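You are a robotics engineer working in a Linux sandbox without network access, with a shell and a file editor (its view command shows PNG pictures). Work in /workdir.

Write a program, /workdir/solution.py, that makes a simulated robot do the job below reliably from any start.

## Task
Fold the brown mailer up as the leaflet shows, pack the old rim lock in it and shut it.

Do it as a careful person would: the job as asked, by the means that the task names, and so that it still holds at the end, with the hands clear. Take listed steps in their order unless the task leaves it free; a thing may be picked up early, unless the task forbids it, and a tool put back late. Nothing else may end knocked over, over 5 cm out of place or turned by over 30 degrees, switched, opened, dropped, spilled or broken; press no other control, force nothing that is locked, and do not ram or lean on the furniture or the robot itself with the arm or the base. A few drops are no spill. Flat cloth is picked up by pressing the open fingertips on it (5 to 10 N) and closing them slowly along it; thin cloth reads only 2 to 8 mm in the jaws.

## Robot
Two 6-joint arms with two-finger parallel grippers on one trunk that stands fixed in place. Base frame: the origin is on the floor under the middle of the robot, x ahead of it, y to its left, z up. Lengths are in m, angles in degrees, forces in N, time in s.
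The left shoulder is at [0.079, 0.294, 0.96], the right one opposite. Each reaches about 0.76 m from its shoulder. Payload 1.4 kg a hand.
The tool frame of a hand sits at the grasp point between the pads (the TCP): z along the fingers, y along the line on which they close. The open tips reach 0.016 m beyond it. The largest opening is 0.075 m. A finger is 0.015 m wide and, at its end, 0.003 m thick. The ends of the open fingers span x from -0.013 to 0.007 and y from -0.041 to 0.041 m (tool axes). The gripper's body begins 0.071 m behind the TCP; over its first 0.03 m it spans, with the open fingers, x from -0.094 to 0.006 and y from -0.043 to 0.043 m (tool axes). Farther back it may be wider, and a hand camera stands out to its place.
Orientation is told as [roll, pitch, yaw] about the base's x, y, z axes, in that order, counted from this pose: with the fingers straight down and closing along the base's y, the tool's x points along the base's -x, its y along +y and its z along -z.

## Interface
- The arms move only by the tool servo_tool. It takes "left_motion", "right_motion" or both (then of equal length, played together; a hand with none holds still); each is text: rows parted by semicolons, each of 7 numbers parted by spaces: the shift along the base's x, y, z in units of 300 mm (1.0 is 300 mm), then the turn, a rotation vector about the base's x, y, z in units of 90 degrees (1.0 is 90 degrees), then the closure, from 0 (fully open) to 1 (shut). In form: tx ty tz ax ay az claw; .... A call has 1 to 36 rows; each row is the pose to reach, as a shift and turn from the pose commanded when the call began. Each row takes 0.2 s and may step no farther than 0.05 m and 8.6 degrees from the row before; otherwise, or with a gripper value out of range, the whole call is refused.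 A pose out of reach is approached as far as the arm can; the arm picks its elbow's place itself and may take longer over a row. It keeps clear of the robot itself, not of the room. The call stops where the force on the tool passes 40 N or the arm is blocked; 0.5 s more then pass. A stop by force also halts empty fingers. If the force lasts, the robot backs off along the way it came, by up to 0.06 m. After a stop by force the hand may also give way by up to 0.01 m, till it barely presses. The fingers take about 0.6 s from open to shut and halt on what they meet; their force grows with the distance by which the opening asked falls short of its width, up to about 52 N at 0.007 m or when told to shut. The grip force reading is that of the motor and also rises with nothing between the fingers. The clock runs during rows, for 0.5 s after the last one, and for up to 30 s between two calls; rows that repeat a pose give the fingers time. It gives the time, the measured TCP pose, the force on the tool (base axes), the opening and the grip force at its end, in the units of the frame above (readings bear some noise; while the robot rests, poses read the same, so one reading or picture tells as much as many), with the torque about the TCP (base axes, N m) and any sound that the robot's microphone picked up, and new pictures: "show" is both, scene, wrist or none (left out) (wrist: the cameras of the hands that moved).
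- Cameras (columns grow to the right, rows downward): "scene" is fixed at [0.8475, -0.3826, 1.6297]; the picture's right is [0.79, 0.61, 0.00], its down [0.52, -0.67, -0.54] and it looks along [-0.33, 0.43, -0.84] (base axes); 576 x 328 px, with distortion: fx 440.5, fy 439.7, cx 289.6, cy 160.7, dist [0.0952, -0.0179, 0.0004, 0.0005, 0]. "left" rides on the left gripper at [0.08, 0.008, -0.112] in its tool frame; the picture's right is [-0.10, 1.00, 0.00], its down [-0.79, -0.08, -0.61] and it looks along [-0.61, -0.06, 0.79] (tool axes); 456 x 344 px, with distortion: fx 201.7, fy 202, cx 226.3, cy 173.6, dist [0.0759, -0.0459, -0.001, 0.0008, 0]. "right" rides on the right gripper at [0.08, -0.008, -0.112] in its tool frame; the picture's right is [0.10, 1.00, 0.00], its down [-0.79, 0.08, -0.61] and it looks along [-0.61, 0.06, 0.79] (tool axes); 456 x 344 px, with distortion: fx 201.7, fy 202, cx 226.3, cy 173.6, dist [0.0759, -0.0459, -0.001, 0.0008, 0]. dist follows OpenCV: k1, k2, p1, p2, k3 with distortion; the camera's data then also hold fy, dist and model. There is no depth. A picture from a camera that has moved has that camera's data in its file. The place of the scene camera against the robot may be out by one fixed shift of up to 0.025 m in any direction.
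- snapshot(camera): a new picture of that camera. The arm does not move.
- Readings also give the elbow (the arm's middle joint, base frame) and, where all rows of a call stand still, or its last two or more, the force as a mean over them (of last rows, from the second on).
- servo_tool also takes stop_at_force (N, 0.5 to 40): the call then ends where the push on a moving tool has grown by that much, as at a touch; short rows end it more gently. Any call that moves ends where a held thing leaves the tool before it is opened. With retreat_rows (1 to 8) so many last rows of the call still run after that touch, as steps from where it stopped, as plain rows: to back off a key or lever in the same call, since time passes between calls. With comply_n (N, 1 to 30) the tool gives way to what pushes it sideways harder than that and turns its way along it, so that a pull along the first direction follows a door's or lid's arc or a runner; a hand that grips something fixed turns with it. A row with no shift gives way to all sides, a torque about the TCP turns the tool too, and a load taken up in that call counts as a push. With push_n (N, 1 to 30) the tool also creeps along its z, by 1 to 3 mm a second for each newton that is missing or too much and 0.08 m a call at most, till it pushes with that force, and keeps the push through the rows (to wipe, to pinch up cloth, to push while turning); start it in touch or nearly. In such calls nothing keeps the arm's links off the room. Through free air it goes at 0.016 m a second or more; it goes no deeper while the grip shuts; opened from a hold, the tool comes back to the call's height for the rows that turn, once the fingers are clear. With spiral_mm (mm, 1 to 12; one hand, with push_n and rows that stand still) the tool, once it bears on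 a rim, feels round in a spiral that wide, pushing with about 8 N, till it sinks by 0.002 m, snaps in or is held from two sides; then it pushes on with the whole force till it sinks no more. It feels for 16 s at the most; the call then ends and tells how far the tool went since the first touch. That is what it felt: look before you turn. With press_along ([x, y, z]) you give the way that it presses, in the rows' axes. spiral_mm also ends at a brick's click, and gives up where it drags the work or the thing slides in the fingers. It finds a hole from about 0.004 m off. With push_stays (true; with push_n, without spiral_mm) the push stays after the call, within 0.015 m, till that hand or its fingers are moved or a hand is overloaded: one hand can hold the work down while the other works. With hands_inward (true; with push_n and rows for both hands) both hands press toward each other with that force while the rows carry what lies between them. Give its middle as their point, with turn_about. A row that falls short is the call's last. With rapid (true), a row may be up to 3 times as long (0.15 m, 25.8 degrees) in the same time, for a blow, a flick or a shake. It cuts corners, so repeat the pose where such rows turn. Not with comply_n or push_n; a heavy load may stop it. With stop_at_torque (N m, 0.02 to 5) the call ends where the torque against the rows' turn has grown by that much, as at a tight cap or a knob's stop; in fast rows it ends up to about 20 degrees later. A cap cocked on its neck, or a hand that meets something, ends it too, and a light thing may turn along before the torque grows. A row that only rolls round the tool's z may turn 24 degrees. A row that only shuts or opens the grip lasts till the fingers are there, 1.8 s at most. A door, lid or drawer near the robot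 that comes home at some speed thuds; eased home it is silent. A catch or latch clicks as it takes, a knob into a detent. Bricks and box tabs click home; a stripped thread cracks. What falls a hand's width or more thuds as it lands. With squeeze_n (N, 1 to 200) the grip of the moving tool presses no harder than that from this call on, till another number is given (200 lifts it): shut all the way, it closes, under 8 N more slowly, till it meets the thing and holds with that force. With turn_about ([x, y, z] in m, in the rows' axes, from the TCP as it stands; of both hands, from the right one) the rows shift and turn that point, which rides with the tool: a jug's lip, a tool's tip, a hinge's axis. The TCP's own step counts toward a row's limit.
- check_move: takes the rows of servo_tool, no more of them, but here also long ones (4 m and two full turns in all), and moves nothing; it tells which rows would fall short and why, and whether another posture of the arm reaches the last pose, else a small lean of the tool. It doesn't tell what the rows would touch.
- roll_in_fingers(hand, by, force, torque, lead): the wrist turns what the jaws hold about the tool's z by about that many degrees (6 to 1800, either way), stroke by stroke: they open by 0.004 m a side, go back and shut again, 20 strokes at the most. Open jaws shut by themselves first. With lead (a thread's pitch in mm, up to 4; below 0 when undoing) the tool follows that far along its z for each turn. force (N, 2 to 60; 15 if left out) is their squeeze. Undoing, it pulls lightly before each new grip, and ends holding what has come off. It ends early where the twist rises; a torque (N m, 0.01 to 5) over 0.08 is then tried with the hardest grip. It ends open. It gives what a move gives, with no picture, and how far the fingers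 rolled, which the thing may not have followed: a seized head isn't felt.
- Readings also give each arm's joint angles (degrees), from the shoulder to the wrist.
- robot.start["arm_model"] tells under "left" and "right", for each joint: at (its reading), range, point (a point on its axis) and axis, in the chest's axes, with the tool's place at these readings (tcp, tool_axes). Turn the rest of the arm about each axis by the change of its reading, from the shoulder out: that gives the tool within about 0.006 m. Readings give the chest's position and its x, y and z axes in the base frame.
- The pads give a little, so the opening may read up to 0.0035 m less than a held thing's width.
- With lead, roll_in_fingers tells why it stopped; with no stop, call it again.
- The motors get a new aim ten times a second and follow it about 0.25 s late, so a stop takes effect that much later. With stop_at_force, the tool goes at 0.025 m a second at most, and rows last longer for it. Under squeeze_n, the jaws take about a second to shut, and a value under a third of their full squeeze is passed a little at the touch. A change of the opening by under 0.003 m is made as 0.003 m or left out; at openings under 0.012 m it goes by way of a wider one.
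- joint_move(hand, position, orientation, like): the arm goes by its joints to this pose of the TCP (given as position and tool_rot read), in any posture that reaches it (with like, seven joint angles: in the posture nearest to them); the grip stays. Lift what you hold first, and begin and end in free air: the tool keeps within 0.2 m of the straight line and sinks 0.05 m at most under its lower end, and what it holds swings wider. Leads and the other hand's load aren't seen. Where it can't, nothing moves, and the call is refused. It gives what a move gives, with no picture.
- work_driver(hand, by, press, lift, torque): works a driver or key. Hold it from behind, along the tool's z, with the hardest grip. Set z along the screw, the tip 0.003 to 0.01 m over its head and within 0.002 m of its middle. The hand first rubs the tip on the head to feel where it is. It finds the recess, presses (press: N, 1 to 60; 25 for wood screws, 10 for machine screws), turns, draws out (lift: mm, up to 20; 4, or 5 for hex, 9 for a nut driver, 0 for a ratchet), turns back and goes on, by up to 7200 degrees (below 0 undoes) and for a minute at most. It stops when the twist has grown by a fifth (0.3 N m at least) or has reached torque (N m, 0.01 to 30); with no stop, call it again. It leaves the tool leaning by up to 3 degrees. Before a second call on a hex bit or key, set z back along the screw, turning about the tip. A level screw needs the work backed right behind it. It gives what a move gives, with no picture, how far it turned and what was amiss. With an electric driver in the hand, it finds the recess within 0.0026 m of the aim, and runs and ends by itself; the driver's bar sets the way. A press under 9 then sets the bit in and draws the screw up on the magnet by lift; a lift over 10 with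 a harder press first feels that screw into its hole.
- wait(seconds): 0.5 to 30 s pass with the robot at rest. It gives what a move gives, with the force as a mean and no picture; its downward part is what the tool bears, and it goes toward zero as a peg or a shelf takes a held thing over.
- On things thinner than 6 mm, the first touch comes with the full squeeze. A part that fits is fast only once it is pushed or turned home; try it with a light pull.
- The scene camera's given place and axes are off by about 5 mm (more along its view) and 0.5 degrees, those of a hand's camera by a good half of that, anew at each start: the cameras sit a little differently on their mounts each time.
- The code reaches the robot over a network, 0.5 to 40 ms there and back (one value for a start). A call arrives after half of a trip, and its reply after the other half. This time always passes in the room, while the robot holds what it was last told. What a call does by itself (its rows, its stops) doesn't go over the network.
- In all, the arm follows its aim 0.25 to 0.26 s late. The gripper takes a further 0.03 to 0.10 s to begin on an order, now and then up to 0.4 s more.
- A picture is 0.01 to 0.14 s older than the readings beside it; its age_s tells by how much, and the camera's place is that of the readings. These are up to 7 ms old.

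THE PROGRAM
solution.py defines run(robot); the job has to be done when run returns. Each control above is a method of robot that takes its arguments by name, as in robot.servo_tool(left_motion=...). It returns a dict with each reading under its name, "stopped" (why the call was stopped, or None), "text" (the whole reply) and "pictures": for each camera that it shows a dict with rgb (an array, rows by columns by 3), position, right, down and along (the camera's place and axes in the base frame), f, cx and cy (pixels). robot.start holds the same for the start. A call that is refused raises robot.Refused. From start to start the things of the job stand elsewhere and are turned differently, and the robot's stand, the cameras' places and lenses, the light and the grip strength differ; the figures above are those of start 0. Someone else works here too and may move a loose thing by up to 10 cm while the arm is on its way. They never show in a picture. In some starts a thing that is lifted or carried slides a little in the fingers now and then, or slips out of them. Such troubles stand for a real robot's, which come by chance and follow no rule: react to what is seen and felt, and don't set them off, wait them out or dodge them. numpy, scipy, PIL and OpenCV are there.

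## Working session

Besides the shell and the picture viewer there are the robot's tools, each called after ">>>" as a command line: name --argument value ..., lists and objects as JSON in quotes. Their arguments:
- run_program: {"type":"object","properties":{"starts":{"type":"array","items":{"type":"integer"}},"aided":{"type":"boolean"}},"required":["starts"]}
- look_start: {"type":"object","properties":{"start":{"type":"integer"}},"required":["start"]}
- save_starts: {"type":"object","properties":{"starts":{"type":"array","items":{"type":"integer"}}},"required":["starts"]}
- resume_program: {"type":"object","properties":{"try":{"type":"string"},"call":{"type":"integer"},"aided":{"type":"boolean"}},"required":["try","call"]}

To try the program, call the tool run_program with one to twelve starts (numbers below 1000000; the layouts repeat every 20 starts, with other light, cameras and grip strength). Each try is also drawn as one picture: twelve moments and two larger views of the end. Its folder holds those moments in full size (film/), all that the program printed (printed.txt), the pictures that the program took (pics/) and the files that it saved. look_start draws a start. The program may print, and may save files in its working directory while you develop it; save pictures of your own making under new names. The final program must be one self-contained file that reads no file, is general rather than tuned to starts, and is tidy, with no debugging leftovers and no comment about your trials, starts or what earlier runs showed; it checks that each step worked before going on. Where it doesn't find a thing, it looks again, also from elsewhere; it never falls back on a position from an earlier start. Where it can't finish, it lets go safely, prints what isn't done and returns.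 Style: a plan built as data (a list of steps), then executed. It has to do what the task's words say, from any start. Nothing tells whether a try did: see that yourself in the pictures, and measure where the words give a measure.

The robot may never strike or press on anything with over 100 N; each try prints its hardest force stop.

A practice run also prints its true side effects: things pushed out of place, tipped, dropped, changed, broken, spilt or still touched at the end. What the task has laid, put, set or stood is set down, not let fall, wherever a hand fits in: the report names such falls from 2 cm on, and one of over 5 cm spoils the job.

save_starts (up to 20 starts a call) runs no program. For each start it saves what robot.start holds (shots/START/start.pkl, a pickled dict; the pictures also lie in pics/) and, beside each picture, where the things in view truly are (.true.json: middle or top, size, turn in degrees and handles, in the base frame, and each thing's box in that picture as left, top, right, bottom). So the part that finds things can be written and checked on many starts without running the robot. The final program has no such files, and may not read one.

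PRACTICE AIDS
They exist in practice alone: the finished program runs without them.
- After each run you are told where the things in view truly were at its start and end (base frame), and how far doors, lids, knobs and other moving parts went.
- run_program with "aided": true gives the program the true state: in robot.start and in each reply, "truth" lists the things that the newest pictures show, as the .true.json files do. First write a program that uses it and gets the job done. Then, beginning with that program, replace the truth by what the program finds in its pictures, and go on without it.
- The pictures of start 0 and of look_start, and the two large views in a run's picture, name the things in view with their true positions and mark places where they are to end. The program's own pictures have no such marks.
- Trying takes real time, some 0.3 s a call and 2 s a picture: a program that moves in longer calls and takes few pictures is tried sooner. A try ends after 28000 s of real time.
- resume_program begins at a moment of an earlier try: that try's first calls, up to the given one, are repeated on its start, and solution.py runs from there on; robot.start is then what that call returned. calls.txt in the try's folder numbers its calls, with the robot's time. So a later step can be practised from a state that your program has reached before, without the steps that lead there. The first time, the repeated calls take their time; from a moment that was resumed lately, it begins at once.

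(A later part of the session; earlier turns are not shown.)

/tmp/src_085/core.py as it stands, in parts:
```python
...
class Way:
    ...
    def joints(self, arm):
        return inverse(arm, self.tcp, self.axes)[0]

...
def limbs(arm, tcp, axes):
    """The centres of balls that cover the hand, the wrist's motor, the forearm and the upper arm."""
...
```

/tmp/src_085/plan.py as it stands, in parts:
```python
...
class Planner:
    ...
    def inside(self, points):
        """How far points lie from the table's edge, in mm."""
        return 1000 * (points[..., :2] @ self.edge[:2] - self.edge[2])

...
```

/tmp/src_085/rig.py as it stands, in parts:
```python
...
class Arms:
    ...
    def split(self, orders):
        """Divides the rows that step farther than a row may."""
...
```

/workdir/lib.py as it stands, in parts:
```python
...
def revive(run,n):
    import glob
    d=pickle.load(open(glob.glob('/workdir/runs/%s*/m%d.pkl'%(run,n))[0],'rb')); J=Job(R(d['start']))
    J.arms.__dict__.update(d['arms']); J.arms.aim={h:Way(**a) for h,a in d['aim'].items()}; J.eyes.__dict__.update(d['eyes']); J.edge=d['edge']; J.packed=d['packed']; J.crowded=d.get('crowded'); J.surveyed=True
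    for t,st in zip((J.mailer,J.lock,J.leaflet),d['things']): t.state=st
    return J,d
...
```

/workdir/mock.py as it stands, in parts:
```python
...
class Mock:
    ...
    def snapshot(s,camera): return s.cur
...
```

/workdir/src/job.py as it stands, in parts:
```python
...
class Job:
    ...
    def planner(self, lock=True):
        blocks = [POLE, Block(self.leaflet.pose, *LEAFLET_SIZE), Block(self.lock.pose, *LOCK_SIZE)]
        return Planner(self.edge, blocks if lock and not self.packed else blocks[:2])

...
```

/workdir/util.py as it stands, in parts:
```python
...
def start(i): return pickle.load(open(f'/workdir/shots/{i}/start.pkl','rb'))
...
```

```bash
cd /workdir && cat > solution.py <<'E'
def run(robot):
    for c in ('scene','left','right'): robot.snapshot(camera=c)
    print({k:v for k,v in robot.start.items() if 'right' in k and 'joint' in k or k in('right_position','right_wrist_force')})
E
cat > a_.py <<'E'
from lib import *
np.set_printoptions(precision=0)
J,d=revive('085_start33',int(sorted([int(f.split('/m')[-1][:-4]) for f in __import__('glob').glob('runs/085_start33/m*.pkl')])[2]))
print(J.edge*1000,J.mailer.pose*1000)
o=PLAN[3].work[39]; pose=(.38,.204,-64)
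for w in o.ways[1:6]:
    w=w.on(pose); at=limbs('right',w.tcp,w.axes); print(w.at,'cam',at[7]*1000,'inside',J.planner().inside(at[7]),'q',w.joints('right'),'lowest',((at[:,2]-RADII-TABLE)*1000)[[2,3,4,7,8,9,10,11,12]])
E
python a_.py
```

```text
[1000.   13.  312.] [   383.    207. -62778.]
[263. 191. -18.] cam [315.  46. 769.] inside 2.8267195122588795 q [ 64.  50. 103. -13.  70. -52.] lowest [ 24.  64.  79.  10.  44.  31.  58. 144. 162.]
[282. 200. -20.] cam [325.  51. 762.] inside 13.387144668032535 q [ 65.  53. 107. -28.  76. -56.] lowest [ 15.  47.  70.   3.  35.  14.  56. 134. 149.]
[285. 202. -10.] cam [328.  53. 772.] inside 16.75234852789759 q [ 65.  51. 107. -26.  76. -57.] lowest [ 25.  57.  80.  13.  45.  24.  66. 145. 159.]
[288. 204.   2.] cam [332.  55. 784.] inside 20.123987464157167 q [ 65.  49. 106. -23.  76. -57.] lowest [ 37.  69.  92.  25.  57.  36.  78. 156. 171.]
[295. 207.  14.] cam [339.  58. 796.] inside 27.13197259270983 q [ 64.  48. 104. -20.  75. -57.] lowest [ 48.  80. 104.  37.  68.  48.  90. 168. 183.]
```

>>> resume_program --try "085_start33" --call 223 --aided true

```text
start 33: the program ran to its end; ended at 385 s after 3 calls; force stops 0; side effects: lock mailer is still touched; lock mailer front is still touched; lock mailer does not stay where it was left; picture: runs/086_start33/film.png
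truly, at the start (base frame, m): brown mailer middle [0.495, 0.178, 0.741], turned -104.0 degrees; old rim lock middle [0.537, -0.188, 0.75], turned -57.0 degrees; brown mailer inside top [0.499, 0.177, 0.743], turned -104.0 degrees; brown mailer front wall middle [0.424, 0.196, 0.741], turned to 0.0 degrees (shut 90.0, open 0.0); brown mailer left front ear middle [0.451, 0.298, 0.741], turned to -0.0 degrees (shut 90.0, open 0.0); brown mailer right front ear middle [0.4, 0.093, 0.741], turned to -0.0 degrees (shut 90.0, open 0.0); brown mailer left outer wall middle [0.522, 0.287, 0.741], turned to -0.0 degrees (shut 90.0, open 0.0); brown mailer right outer wall middle [0.468, 0.069, 0.741], turned to -0.0 degrees (shut 90.0, open 0.0); brown mailer left wall top middle [0.529, 0.314, 0.741], turned to -0.0 degrees (shut 90.0, open 0.0); brown mailer right wall top middle [0.461, 0.042, 0.741], turned to 0.0 degrees (shut 90.0, open 0.0); brown mailer left inner wall middle [0.535, 0.34, 0.741], turned to 0.0 degrees (shut 90.0, open 0.0); brown mailer right inner wall middle [0.455, 0.017, 0.741], turned to 0.0 degrees (shut 90.0, open 0.0); brown mailer back wall middle [0.567, 0.16, 0.741], turned to -0.0 degrees (shut 90.0, open 0.0); brown mailer left back ear middle [0.591, 0.264, 0.741], turned to 0.0 degrees (shut 90.0, open 0.0); brown mailer right back ear middle [0.54, 0.058, 0.741], turned to 0.0 degrees (shut 90.0, open 0.0); brown mailer lid middle [0.636, 0.143, 0.741], turned to -0.0 degrees (shut 90.0, open 0.0)
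truly, at the end (base frame, m): brown mailer middle [0.381, 0.206, 0.744], turned -65.0 degrees; brown mailer inside top [0.385, 0.208, 0.746], turned -65.0 degrees; brown mailer front wall middle [0.316, 0.176, 0.755], turned to 15.7 degrees (shut 90.0, open 0.0); brown mailer back wall middle [0.448, 0.237, 0.746], turned to 13.5 degrees (shut 90.0, open 0.0); brown mailer left front ear middle [0.273, 0.273, 0.755], turned to 0.0 degrees (shut 90.0, open 0.0); brown mailer right outer wall middle [0.429, 0.104, 0.745], turned to 0.8 degrees (shut 90.0, open 0.0); brown mailer right back ear middle [0.491, 0.14, 0.745], turned to 0.1 degrees (shut 90.0, open 0.0); brown mailer right wall top middle [0.44, 0.079, 0.745], turned to 0.2 degrees (shut 90.0, open 0.0); brown mailer lid middle [0.512, 0.267, 0.758], turned to -0.1 degrees (shut 90.0, open 0.0); brown mailer right front ear middle [0.362, 0.08, 0.755], turned to 0.0 degrees (shut 90.0, open 0.0); brown mailer left outer wall middle [0.334, 0.308, 0.745], turned to 0.8 degrees (shut 90.0, open 0.0); brown mailer right lid wing middle [0.552, 0.182, 0.759], turned to 0.1 degrees (shut 90.0, open 0.0); brown mailer right inner wall middle [0.451, 0.055, 0.746], turned to -0.0 degrees (shut 90.0, open 0.0); brown mailer left back ear middle [0.402, 0.333, 0.745], turned to 0.0 degrees (shut 90.0, open 0.0); brown mailer left wall top middle [0.323, 0.333, 0.745], turned to 0.2 degrees (shut 90.0, open 0.0); brown mailer left inner wall middle [0.312, 0.357, 0.746], turned to -0.0 degrees (shut 90.0, open 0.0)
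truly, parts that move: brown mailer front wall turns from 90 (shut) to 0 (open) degrees: 0 at the start, 0 to 15.7 on the way, 15.7 at the end; brown mailer left front ear turns from 90 (shut) to 0 (open) degrees: -0 at the start, -0 to -0 on the way, 0 at the end; brown mailer right front ear turns from 90 (shut) to 0 (open) degrees: -0 at the start, -0 to -0 on the way, 0 at the end; brown mailer left outer wall turns from 90 (shut) to 0 (open) degrees: -0 at the start, -0 to 1.4 on the way, 0.8 at the end; brown mailer right outer wall turns from 90 (shut) to 0 (open) degrees: -0 at the start, -0 to 1.5 on the way, 0.8 at the end; brown mailer left wall top turns from 90 (shut) to 0 (open) degrees: -0 at the start, -0 to 0.2 on the way, 0.2 at the end; brown mailer right wall top turns from 90 (shut) to 0 (open) degrees: 0 at the start, 0 to 0.2 on the way, 0.2 at the end; brown mailer left inner wall turns from 90 (shut) to 0 (open) degrees: 0 at the start, 0 to 0 on the way, -0 at the end
{'right_position': [0.2825, 0.1985, 0.7625], 'right_wrist_force': [-8.7, -6.6, -4.8], 'right_joint angles': [65.0, 48.2, 0.0, 104.3, -19.7, 74.5, -57.1], "right joints allow a turn about the tool's z of": [180.0, -50.0]}
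```

```bash
cd /workdir; ls; wc -l src/*.py; cat b.sh; ls runs/086_start33/pics
```

```text
__pycache__
a_.py
avg.npy
b.sh
cal3.pkl
dev
e1.py
ed.py
fb.py
feas.py
film.py
fitb.py
geo.py
k.py
k2.py
k3.py
kall.sh
kin.py
layouts.pkl
lib.py
locks.py
lockset.py
mk.sh
mock.py
o.sh
off.py
old
pics
poses.pkl
runs
shots
show.py
solution.py
src
st.py
start0
t1.py
t10.py
t11.py
t12.py
t2.py
t3.py
t4.py
t5.py
t6.py
t7.py
t8.py
t9.py
tr.sh
u1.py
u2.py
u3.py
u4.py
u5.py
u6.py
u7.py
util.py
v
   114 src/card.py
   275 src/core.py
   110 src/dbg.py
   276 src/eye.py
   578 src/job.py
   249 src/moves.py
   280 src/plan.py
   149 src/rig.py
  2031 total
#!/bin/bash
# b.sh final | b.sh UPTO [state]
cd /workdir; cat src/core.py src/rig.py src/card.py src/eye.py src/plan.py src/moves.py src/job.py > solution.py
if [ "$1" != final ]; then cat src/dbg.py >> solution.py; echo "UPTO=${1:-10}; LIMIT=${LIMIT:-1500}; FINE=${FINE:-0}; COUNT=${COUNT:-99}; STATES=[$([ -n "$2" ] && echo "'$(ls -d /workdir/runs/$2*)/m$3.pkl'")]" >> solution.py; fi
python -m py_compile solution.py
252_scene.json
252_scene.png
253_left.json
253_left.png
254_right.json
254_right.png
```

```bash
cd /workdir; cat src/core.py src/rig.py
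```

```text
import collections
import contextlib
import functools
import itertools
import math
import re

import cv2
import numpy as np
from scipy.spatial import cKDTree
from scipy.spatial.transform import Rotation

SIDE = {'left': 1, 'right': -1}
OTHER = {'left': 'right', 'right': 'left'}
TABLE = 0.740
OPEN = 75.0
DOWN = np.diag([-1.0, 1.0, -1.0])


def cs(degrees):
    return np.cos(np.radians(degrees)), np.sin(np.radians(degrees))


def spin(axis, degrees):
    """Rotation matrices about the x (0), y (1) or z (2) axis."""
    c, s = cs(np.asarray(degrees, float))
    m = np.zeros(c.shape + (3, 3))
    i, j = (axis + 1) % 3, (axis + 2) % 3
    m[..., axis, axis] = 1
    m[..., i, i] = m[..., j, j] = c
    m[..., j, i], m[..., i, j] = s, -s
    return m


def turn(vector):
    return Rotation.from_rotvec(np.radians(vector)).as_matrix()


def turn_of(matrix):
    return Rotation.from_matrix(matrix).as_rotvec(degrees=True)


def apply(matrix, vector):
    return (matrix @ np.asarray(vector, float)[..., None])[..., 0]


def unit(vector):
    vector = np.asarray(vector, float)
    return vector / max(np.linalg.norm(vector), 1e-9)


def wrap(degrees):
    return (degrees + 180) % 360 - 180


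def hand(camera, lean=0.0, toward=0.0):
    """Tool axes: the camera faces azimuth `camera`, then the fingers lean to point `toward`."""
    c, s = cs(toward)
    return turn(np.array([s, -c, 0]) * lean) @ spin(2, camera - 180) @ DOWN


def blade(toward, lean, flip, sway=0.0):
    """Tool axes with the flat of the fingers facing azimuth `toward` and leaning to point that way.

    The camera is to the left (flip 1) or right (-1); `sway` leans the hand toward its camera's side."""
    c, s = cs(toward)
    return turn(np.array([s, -c, 0]) * lean) @ hand(toward + 90 * flip, sway, toward - 90 * flip)


# ---------------------------------------------------------------- the arms

UPPER, FORE, WRIST, BEND = 0.2639, 0.2523, 0.074, 13.77
WRIST_AT = np.array([-0.0442, 0, -0.1662])
TIP = np.array([0.0005, 0, 0.0155])
LIMITS = np.array([[-148, 95], [-88, 118], [2, 142], [-88, 88], [2, 178], [-118, 118]], float)
STIFFNESS = np.array([80, 80, 80, 10, 10, 10.0])
LEAD = 0.1
STICTION = np.array([0.25, 0.7, 0.43, 0.4, 0.4, 0.35])
BALLS = np.array([[0, 0, 0, .012], [-.022, 0, -.065, .04], [-.065, 0, -.08, .035], [-.05, 0, -.112, .04],
                  [-.044, 0, -.174, .035], [.085, 0, -.123, .02], [-.004, .05, -.057, .011], [-.004, -.05, -.057, .011],
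                  [-.078, .045, -.069, .018], [-.078, -.045, -.069, .018]])
HULL = np.array([[0, 0, .005, .008], [-.012, 0, -.025, .02], [-.022, 0, -.065, .03], [-.078, .022, -.073, .022],
                 [-.078, -.022, -.073, .022], [-.044, 0, -.118, .03], [-.045, 0, -.16, .038], [.086, 0, -.121, .019],
                 [.042, 0, -.122, .012], [-.011, .04, -.078, .012], [-.011, -.04, -.078, .012]])
JAWS = np.array([(x, y * side, z, r) for side in (1, -1)
                 for x, y, z, r in ((0, .04, .008, .01), (-.012, .046, -.028, .016), (-.025, .05, -.062, .018), (-.068, .05, -.065, .018))])
RADII = np.append(HULL[:, 3], [0.035, 0.037, 0.051, 0.042, 0.04, 0.045, 0.075, 0.055, 0.05])


def forward(arm, q):
    """TCP, tool axes, and a point on and the direction of each joint's axis."""
    s = SIDE[arm]
    q = np.moveaxis(np.asarray(q, float), -1, 0)
    swing = spin(2, -s * q[0])
    base = np.broadcast_to([0.06, 0.3 * s, 0.96], swing.shape[:-1])
    shoulder = base + 0.02 * swing[..., 0]
    elbow = shoulder + UPPER * (swing @ spin(1, q[1]))[..., 2]
    knuckle = elbow + FORE * (swing @ spin(1, q[1] + q[2] - BEND))[..., 2]
    pitched = swing @ spin(1, q[1] + q[2] + q[3])
    wrist = knuckle + WRIST * pitched[..., 2]
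    axes = pitched @ spin(0, -s * (q[4] - 90)) @ spin(2, -s * q[5])
    across = swing[..., 1]
    return (wrist - axes @ WRIST_AT, axes, np.stack([base, shoulder, elbow, knuckle, wrist, wrist], -2),
            np.stack([-s * swing[..., 2], across, across, across, -s * pitched[..., 0], -s * axes[..., 2]], -2))


def inverse(arm, tcp, axes):
    """Joint angles, and by how much the arm is short of being stretched out."""
    s = SIDE[arm]
    w = tcp + axes @ WRIST_AT - [0.06, 0.3 * s, 0.96]
    swing = np.degrees(np.arctan2(w[..., 1], w[..., 0]))
    m = spin(2, -swing) @ axes
    pitch = np.degrees(np.arctan2(m[..., 0, 2], m[..., 2, 2])) % 360
    m = spin(1, -pitch) @ m
    yaw = np.degrees(np.arctan2(-m[..., 1, 2], m[..., 2, 2]))
    m = spin(0, -yaw) @ m
    roll = np.degrees(np.arctan2(m[..., 1, 0], m[..., 0, 0]))
    c, n = cs(pitch)
    r, z = np.hypot(w[..., 0], w[..., 1]) - 0.02 - WRIST * n, w[..., 2] - WRIST * c
    far = np.hypot(r, z)
    e = np.arccos(np.clip((far ** 2 - UPPER ** 2 - FORE ** 2) / (2 * UPPER * FORE), -1, 1))
    q1 = np.degrees(np.arctan2(r, z) - np.arctan2(FORE * np.sin(e), UPPER + FORE * np.cos(e)))
    q2 = np.degrees(e) + BEND
    return np.stack([-s * swing, q1, q2, pitch - q1 - q2, 90 - s * yaw, -s * roll], -1), UPPER + FORE - far


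def deflection(arm, q, point, force):
    """How far the soft joints must be commanded past q to push with `force` at `point`."""
    _, _, origins, axes = forward(arm, q)
    return np.degrees(apply(np.cross(axes, point[..., None, :] - origins), force) / STIFFNESS)


def give(arm, way):
    """How many mm the fingertips give for each newton, as a matrix."""
    _, _, origins, axes = forward(arm, way.joints(arm))
    levers = np.cross(axes, way.point - origins)
    return 1000 * levers.T @ (levers / STIFFNESS[:, None])


def balls(shape, tcp, axes):
    return tcp[..., None, :] + shape[..., :3] @ np.swapaxes(axes, -1, -2)


def margin(arm, tcp, axes, gap=OPEN, point=None, force=None):
    """Room in mm before a pose meets the arm's reach or strength, a joint's end or the robot's body."""
    q, slack = inverse(arm, tcp, axes)
    if force is not None and np.any(force):
        q, real = q + deflection(arm, q, point, force), forward(arm, q)[0]
        tcp, axes = forward(arm, q)[:2]
        slack = np.minimum(slack, (LEAD + 0.028 - np.linalg.norm(tcp - real, axis=-1)) / 2)
    at = balls(BALLS + np.multiply.outer(np.subtract(gap, OPEN) / 3000, np.sign(BALLS) * (0, 1, 0, 0)), tcp, axes)
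    dx, dz = at[..., 0] - 0.153, np.maximum(at[..., 2] - 0.855, 0.805 - at[..., 2])
    plate = np.hypot(np.maximum(dx, 0), np.maximum(dz, 0)) + np.minimum(np.maximum(dx, dz), 0) - BALLS[:, 3] - 0.018
    shoulder = np.linalg.norm(at - [0.06, 0.3 * SIDE[arm], 0.96], axis=-1) - BALLS[:, 3] - 0.08
    ends = np.minimum(q - LIMITS[:, 0], LIMITS[:, 1] - q).min(-1)
    return np.minimum.reduce([2000 * (slack - 0.003), 1000 * np.minimum(plate, shoulder).min(-1), 3 * (ends - 2)])


def apart(one, two):
    """Room in mm between two hands, each given as (tcp, axes)."""
    a, b = balls(HULL, *one), balls(HULL, *two)
    gaps = np.linalg.norm(a[..., :, None, :] - b[..., None, :, :], axis=-1) - HULL[:, 3, None] - HULL[:, 3]
    return 1000 * gaps.min((-1, -2))


class Way:
    """A waypoint in mm: where the fingertips are, the tool's axes, the push, and the opening.

    `finger` is -1 or 1 to place one fingertip at the point, 0 to place the middle between them.
    The hand may push up to `insist` newtons harder to get there, and then `stay` so many seconds."""

    def __init__(self, at, axes, push=(0, 0, 0), gap=0.0, finger=0.0, insist=0.0, stay=0.0):
        self.at, self.axes, self.push = np.array(at, float), axes, np.array(push, float)
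        self.gap, self.finger, self.insist, self.stay = gap, finger, insist, stay

    def but(self, **changes):
        return Way(**{**self.__dict__, **changes})

    def by(self, *shift):
        return self.but(at=self.at + shift)

    def slack(self):
        return self.but(push=(0, 0, 0), insist=0, stay=0)

    def on(self, pose):
        """From the frame of a thing at pose (x, y, yaw) to the frame of the table."""
        m = spin(2, pose[2])
        return self.but(at=m @ self.at + [1000 * pose[0], 1000 * pose[1], 0], axes=m @ self.axes, push=m @ self.push)

    def mirror(self, x=1, y=1):
        m = np.diag([x, y, 1.0])
        return self.but(at=m @ self.at, axes=m @ self.axes @ np.diag([1.0, x * y, 1]), push=m @ self.push,
                        finger=self.finger * x * y)

    def about(self, centre, vector):
        m = turn(vector)
        return self.but(at=m @ (self.at - centre) + centre, axes=m @ self.axes)

    def toward(self, other, t):
        def mix(name):
            return getattr(self, name) * (1 - t) + getattr(other, name) * t
        axes = turn(turn_of(other.axes @ self.axes.T) * t) @ self.axes
        return Way(mix('at'), axes, mix('push'), mix('gap'), mix('finger'))

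    def holding(self, tcp, axes):
        """The same waypoint with the tool at this pose."""
        point = tcp + axes @ (TIP + [0, self.finger * self.gap / 2000, 0])
        return self.but(at=(point - [0, 0, TABLE]) * 1000, axes=axes)

    def joints(self, arm):
        return inverse(arm, self.tcp, self.axes)[0]

    @property
    def point(self):
        return self.at / 1000 + [0, 0, TABLE]

    @property
    def tcp(self):
        return self.point - self.axes @ (TIP + [0, self.finger * self.gap / 2000, 0])


class Block:
    """A box on the table that the hands and the mailer keep away from. Its front may rise at a slope."""

    def __init__(self, pose, length, width, height, slope=90):
        self.pose, self.half, self.slope = np.array(pose, float), np.array([length / 2, width / 2, height]), cs(slope)

    def distance(self, points):
        local = (points - [*self.pose[:2], TABLE]) @ spin(2, self.pose[2])
        beyond, (c, s) = np.abs(local) - self.half, self.slope
        beyond[..., 1] = np.maximum(beyond[..., 1], local[..., 2] * c - (local[..., 1] + self.half[1]) * s)
        return np.linalg.norm(np.maximum(beyond, 0), axis=-1) + np.minimum(beyond.max(-1), 0)


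def placed(points, poses):
    """Points (n, 3) in metres, seen from each of the poses (x, y, yaw)."""
    poses = np.atleast_2d(poses)
    return np.asarray(points) @ np.swapaxes(spin(2, poses[:, 2]), -1, -2) + (poses * [1, 1, 0])[:, None]


def room(arm, ways, poses, blocks=()):
    """The least margin along the ways, for each pose (x, y, yaw) of the frame they are given in."""
    poses = np.atleast_2d(poses)
    tcp, axes = stack(ways, poses)
    least = margin(arm, tcp, axes, [way.gap for way in ways], placed([way.point for way in ways], poses),
                   placed([way.push for way in ways], poses * [0, 0, 1])).min(-1)
    some = least > -20
    at = limbs(arm, tcp[some], axes[some])[..., :14, :]
    for block in blocks:
        least[some] = np.minimum(least[some], 1000 * (block.distance(at) - RADII[:14]).min((-1, -2)))
    return least


def stack(ways, poses=None):
    """The tool's poses at these waypoints, if need be for each pose of the frame they are given in."""
    tcp, axes = np.array([way.tcp for way in ways]), np.array([way.axes for way in ways])
    return (tcp, axes) if poses is None else (placed(tcp, poses), spin(2, poses[:, 2])[:, None] @ axes)


def limbs(arm, tcp, axes):
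    """The centres of balls that cover the hand, the wrist's motor, the forearm and the upper arm."""
    _, _, origins, directions = forward(arm, inverse(arm, tcp, axes)[0])
    shoulder, elbow, knuckle, wrist = (origins[..., k, :] for k in range(1, 5))
    motor, fore = SIDE[arm] * directions[..., 4, :], (elbow - knuckle) / FORE
    ridge = np.cross(directions[..., 2, :], fore)
    centres = [wrist + 0.07 * motor + 0.1 * (wrist - knuckle), wrist + 0.067 * motor - 0.28 * (wrist - knuckle), knuckle]
    centres += [knuckle + along * fore + up * ridge for along, up in ((.051, .013), (.109, .028), (.165, .036), (.222, .038))]
    centres += [elbow + t * (shoulder - elbow) for t in (0.2, 0.55)]
    return np.concatenate([balls(HULL, tcp, axes), np.stack(centres, -2)], -2)


def arms_apart(left, right):
    """Room in mm between the whole arms, each given as (tcp, axes) in the base frame."""
    gaps = np.linalg.norm(limbs('left', *left)[..., None, :] - limbs('right', *right)[..., None, :, :], axis=-1)
    return 1000 * (gaps - RADII[:, None] - RADII).min((-1, -2)) - 10


SHORT = r'(left|right) hand out of reach.*?\(row (\d+):.*?short by ([\d.]+) m'


class Trouble(Exception):
    """Something did not go as planned."""


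class Arms:
    """Moves the hands along waypoints, making up for the joints' offsets, friction and softness."""

    def __init__(self, robot):
        self.robot, self.last, self.clicks, self.adrift, self.shortfall = robot, robot.start, 0, set(), 0.0
        self.offset = {arm: np.zeros(6) for arm in SIDE}
        self.heading = {arm: np.zeros(6) for arm in SIDE}
        self.command = {arm: self.reading(arm) for arm in SIDE}
        self.aim = {arm: self.where(arm, Way((0, 0, 0), DOWN, gap=OPEN)) for arm in SIDE}

    def reading(self, arm):
        axes = Rotation.from_euler('xyz', self.last[arm + '_tool_rot'], degrees=True).as_matrix() @ DOWN
        return np.array(self.last[arm + '_position'], float), axes

    def pose(self, arm):
        return forward(arm, inverse(arm, *self.reading(arm))[0] + self.offset[arm])[:2]

    def where(self, arm, like=None):
        like = like or self.aim[arm]
        return like.slack().holding(*self.pose(arm))

    def width(self, arm):
        return 1000 * self.last[arm + '_width']

    def go(self, paths, step=30.0, swing=7.0, dwell=0, lead=LEAD, laden=False, **options):
        """Both hands run through their waypoints together, at most `step` mm and `swing` degrees a row."""
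        paths = {arm: [self.aim[arm]] + ([ways] if isinstance(ways, Way) else list(ways))
                 for arm, ways in paths.items()}
        rows = {arm: [] for arm in paths}
        for legs in zip(*map(itertools.pairwise, paths.values())):
            count = max(math.ceil(max(1000 * np.linalg.norm(b.tcp - a.tcp) / step,
                                      np.linalg.norm(turn_of(b.axes @ a.axes.T)) / swing, 0.2)
                                  + np.linalg.norm(b.push - a.push) / 4 - 0.1) for a, b in legs)
            for arm, (a, b) in zip(paths, legs):
                rows[arm] += [a.toward(b, (i + 1) / count) for i in range(count)]
        orders = self.split({arm: self.orders(arm, ways + ways[-1:] * dwell, lead) for arm, ways in rows.items()})
        self.aim.update({arm: ways[-1] for arm, ways in rows.items()})
        self.shortfall = 0.0
        while any(orders.values()):
            done = self.send({arm: some[:36] for arm, some in orders.items()}, laden, options)
            orders = self.split({arm: some[done:] for arm, some in orders.items()})

    def track(self, paths, within=3.0, **options):
        """Like `go`, but the first hand insists and stays where its waypoints say. Tells its last miss in mm."""
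        arm, first, extra, miss = next(iter(paths)), 0, np.zeros(3), np.zeros(3)
        for k, way in enumerate(paths[arm]):
            if way.insist or k + 1 == len(paths[arm]):
                some = {each: ways[first:k + 1] for each, ways in paths.items()}
                extra, first = extra * 0.6 * (first == k and way.insist > 0), k + 1
                some[arm][-1] = way.but(push=way.push + extra)
                self.go(some, **options)
                for _ in range(max(4, round(0.6 * way.insist)) if way.insist else 0):
                    miss = way.at - self.where(arm).at
                    if np.linalg.norm(miss) > within:
                        extra = extra + 0.7 * np.linalg.solve(give(arm, way) + np.eye(3), miss)
                        extra *= min(1, way.insist / np.linalg.norm(extra))
                        lead = min(options.get('lead', LEAD), LEAD + 0.005 - np.linalg.norm(miss) / 1000)
                        self.go({arm: way.but(push=way.push + extra)}, **{**options, 'lead': max(lead, 0.06)})
                if way.stay:
                    self.go({arm: self.aim[arm]}, dwell=round(5 * way.stay))
                    miss = way.at - self.where(arm).at
        return np.linalg.norm(miss)

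    def grip(self, arm, gap, force=200):
        """Moves only the fingers, till they come to rest. Tells their opening."""
        self.aim[arm] = self.aim[arm].but(gap=gap)
        for _ in range(4):
            before = self.width(arm)
            self.send({arm: [(*self.command[arm], 1 - gap / OPEN)]}, False, {'squeeze_n': force})
            if abs(self.width(arm) - before) < 0.7 or abs(self.width(arm) - gap) < 3.5:
                break
        return self.width(arm)

    def relax(self, arm):
        """Takes the place where the hand is as its aim."""
        self.aim[arm] = self.where(arm)
        if arm in self.adrift:
            self.command[arm] = self.reading(arm)
            self.settle(arm)

    def settle(self, arm):
        """Tells the arm its pose outright, if a call was cut short or the hand is not where it should be."""
        if arm in self.adrift or math.dist(self.where(arm).at, self.aim[arm].at) > 15:
            tcp, axes = self.command[arm]
            rot = Rotation.from_matrix(axes @ DOWN).as_euler('xyz', degrees=True)
            like = np.insert(inverse(arm, tcp, axes)[0], 2, 0)
            with contextlib.suppress(self.robot.Refused):
                self.last = self.robot.joint_move(hand=arm, position=list(tcp), orientation=list(rot), like=list(like))
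                self.adrift.discard(arm)

    def orders(self, arm, ways, lead):
        """The poses to command, at most `lead` beyond the hand: it counts as blocked if it trails them by much more."""
        before, orders = self.aim[arm].joints(arm), []
        for way in ways:
            q = way.joints(arm)
            self.heading[arm] = np.clip(self.heading[arm] + (q - before) / 0.2, -1, 1)
            before = q
            bend = deflection(arm, q, way.point, way.push)
            bend *= lead / max(math.dist(forward(arm, q + bend)[0], way.tcp), lead)
            q = q - self.offset[arm] + STICTION * self.heading[arm] + bend
            orders.append((*forward(arm, q)[:2], float(np.clip(1 - way.gap / OPEN, 0, 1))))
        return orders

    def split(self, orders):
        """Divides the rows that step farther than a row may."""
        done = {arm: [(*self.command[arm], None)] for arm in orders}
        for row in zip(*orders.values()):
            legs = [(done[arm][-1], order) for arm, order in zip(orders, row)]
            count = 1 + int(max(max(np.linalg.norm(b[0] - a[0]) / 0.049, np.linalg.norm(turn_of(b[1] @ a[1].T)) / 8.4)
                                for a, b in legs))
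            for arm, (a, b) in zip(orders, legs):
                done[arm] += [(a[0] + (b[0] - a[0]) * t, turn(turn_of(b[1] @ a[1].T) * t) @ a[1], b[2])
                              for t in np.arange(1, count + 1) / count]
        return {arm: some[1:] for arm, some in done.items()}

    def send(self, orders, laden, options):
        """Plays the rows, and tells how many of them are done with."""
        motions = {}
        for arm, some in orders.items():
            tcp, axes = self.command[arm]
            rows = [(*(p - tcp) / 0.3, *turn_of(m @ axes.T) / 90, claw) for p, m, claw in some]
            motions[arm + '_motion'] = ';'.join(' '.join('%.6f' % x for x in row) for row in rows)
        self.last = self.robot.servo_tool(**motions, **options)
        stop, text = self.last['stopped'], self.last['text']
        self.clicks += 'heard: click' in text
        short = {arm: (int(row), float(by)) for arm, row, by in re.findall(SHORT, text)}
        done = min([row for row, _ in short.values()] + [36])
        for arm, some in orders.items():
            tcp, axes, _ = some[:done][-1]
            if arm in short:
                tcp = tcp + short[arm][1] * unit(self.reading(arm)[0] - tcp)
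            self.command[arm] = tcp, axes
        self.command.update({arm: self.reading(arm) for arm in SIDE if stop})
        self.adrift |= set(SIDE if stop else short)
        self.shortfall += sum(by for _, by in short.values())
        if self.shortfall > 0.025:
            raise Trouble('a pose was out of reach')
        if stop and (laden or 'left the tool' not in stop):
            raise Trouble(stop)
        return max(int(re.search(r'row (\d+)', stop)[1]) - 1, 1) if stop else done
```

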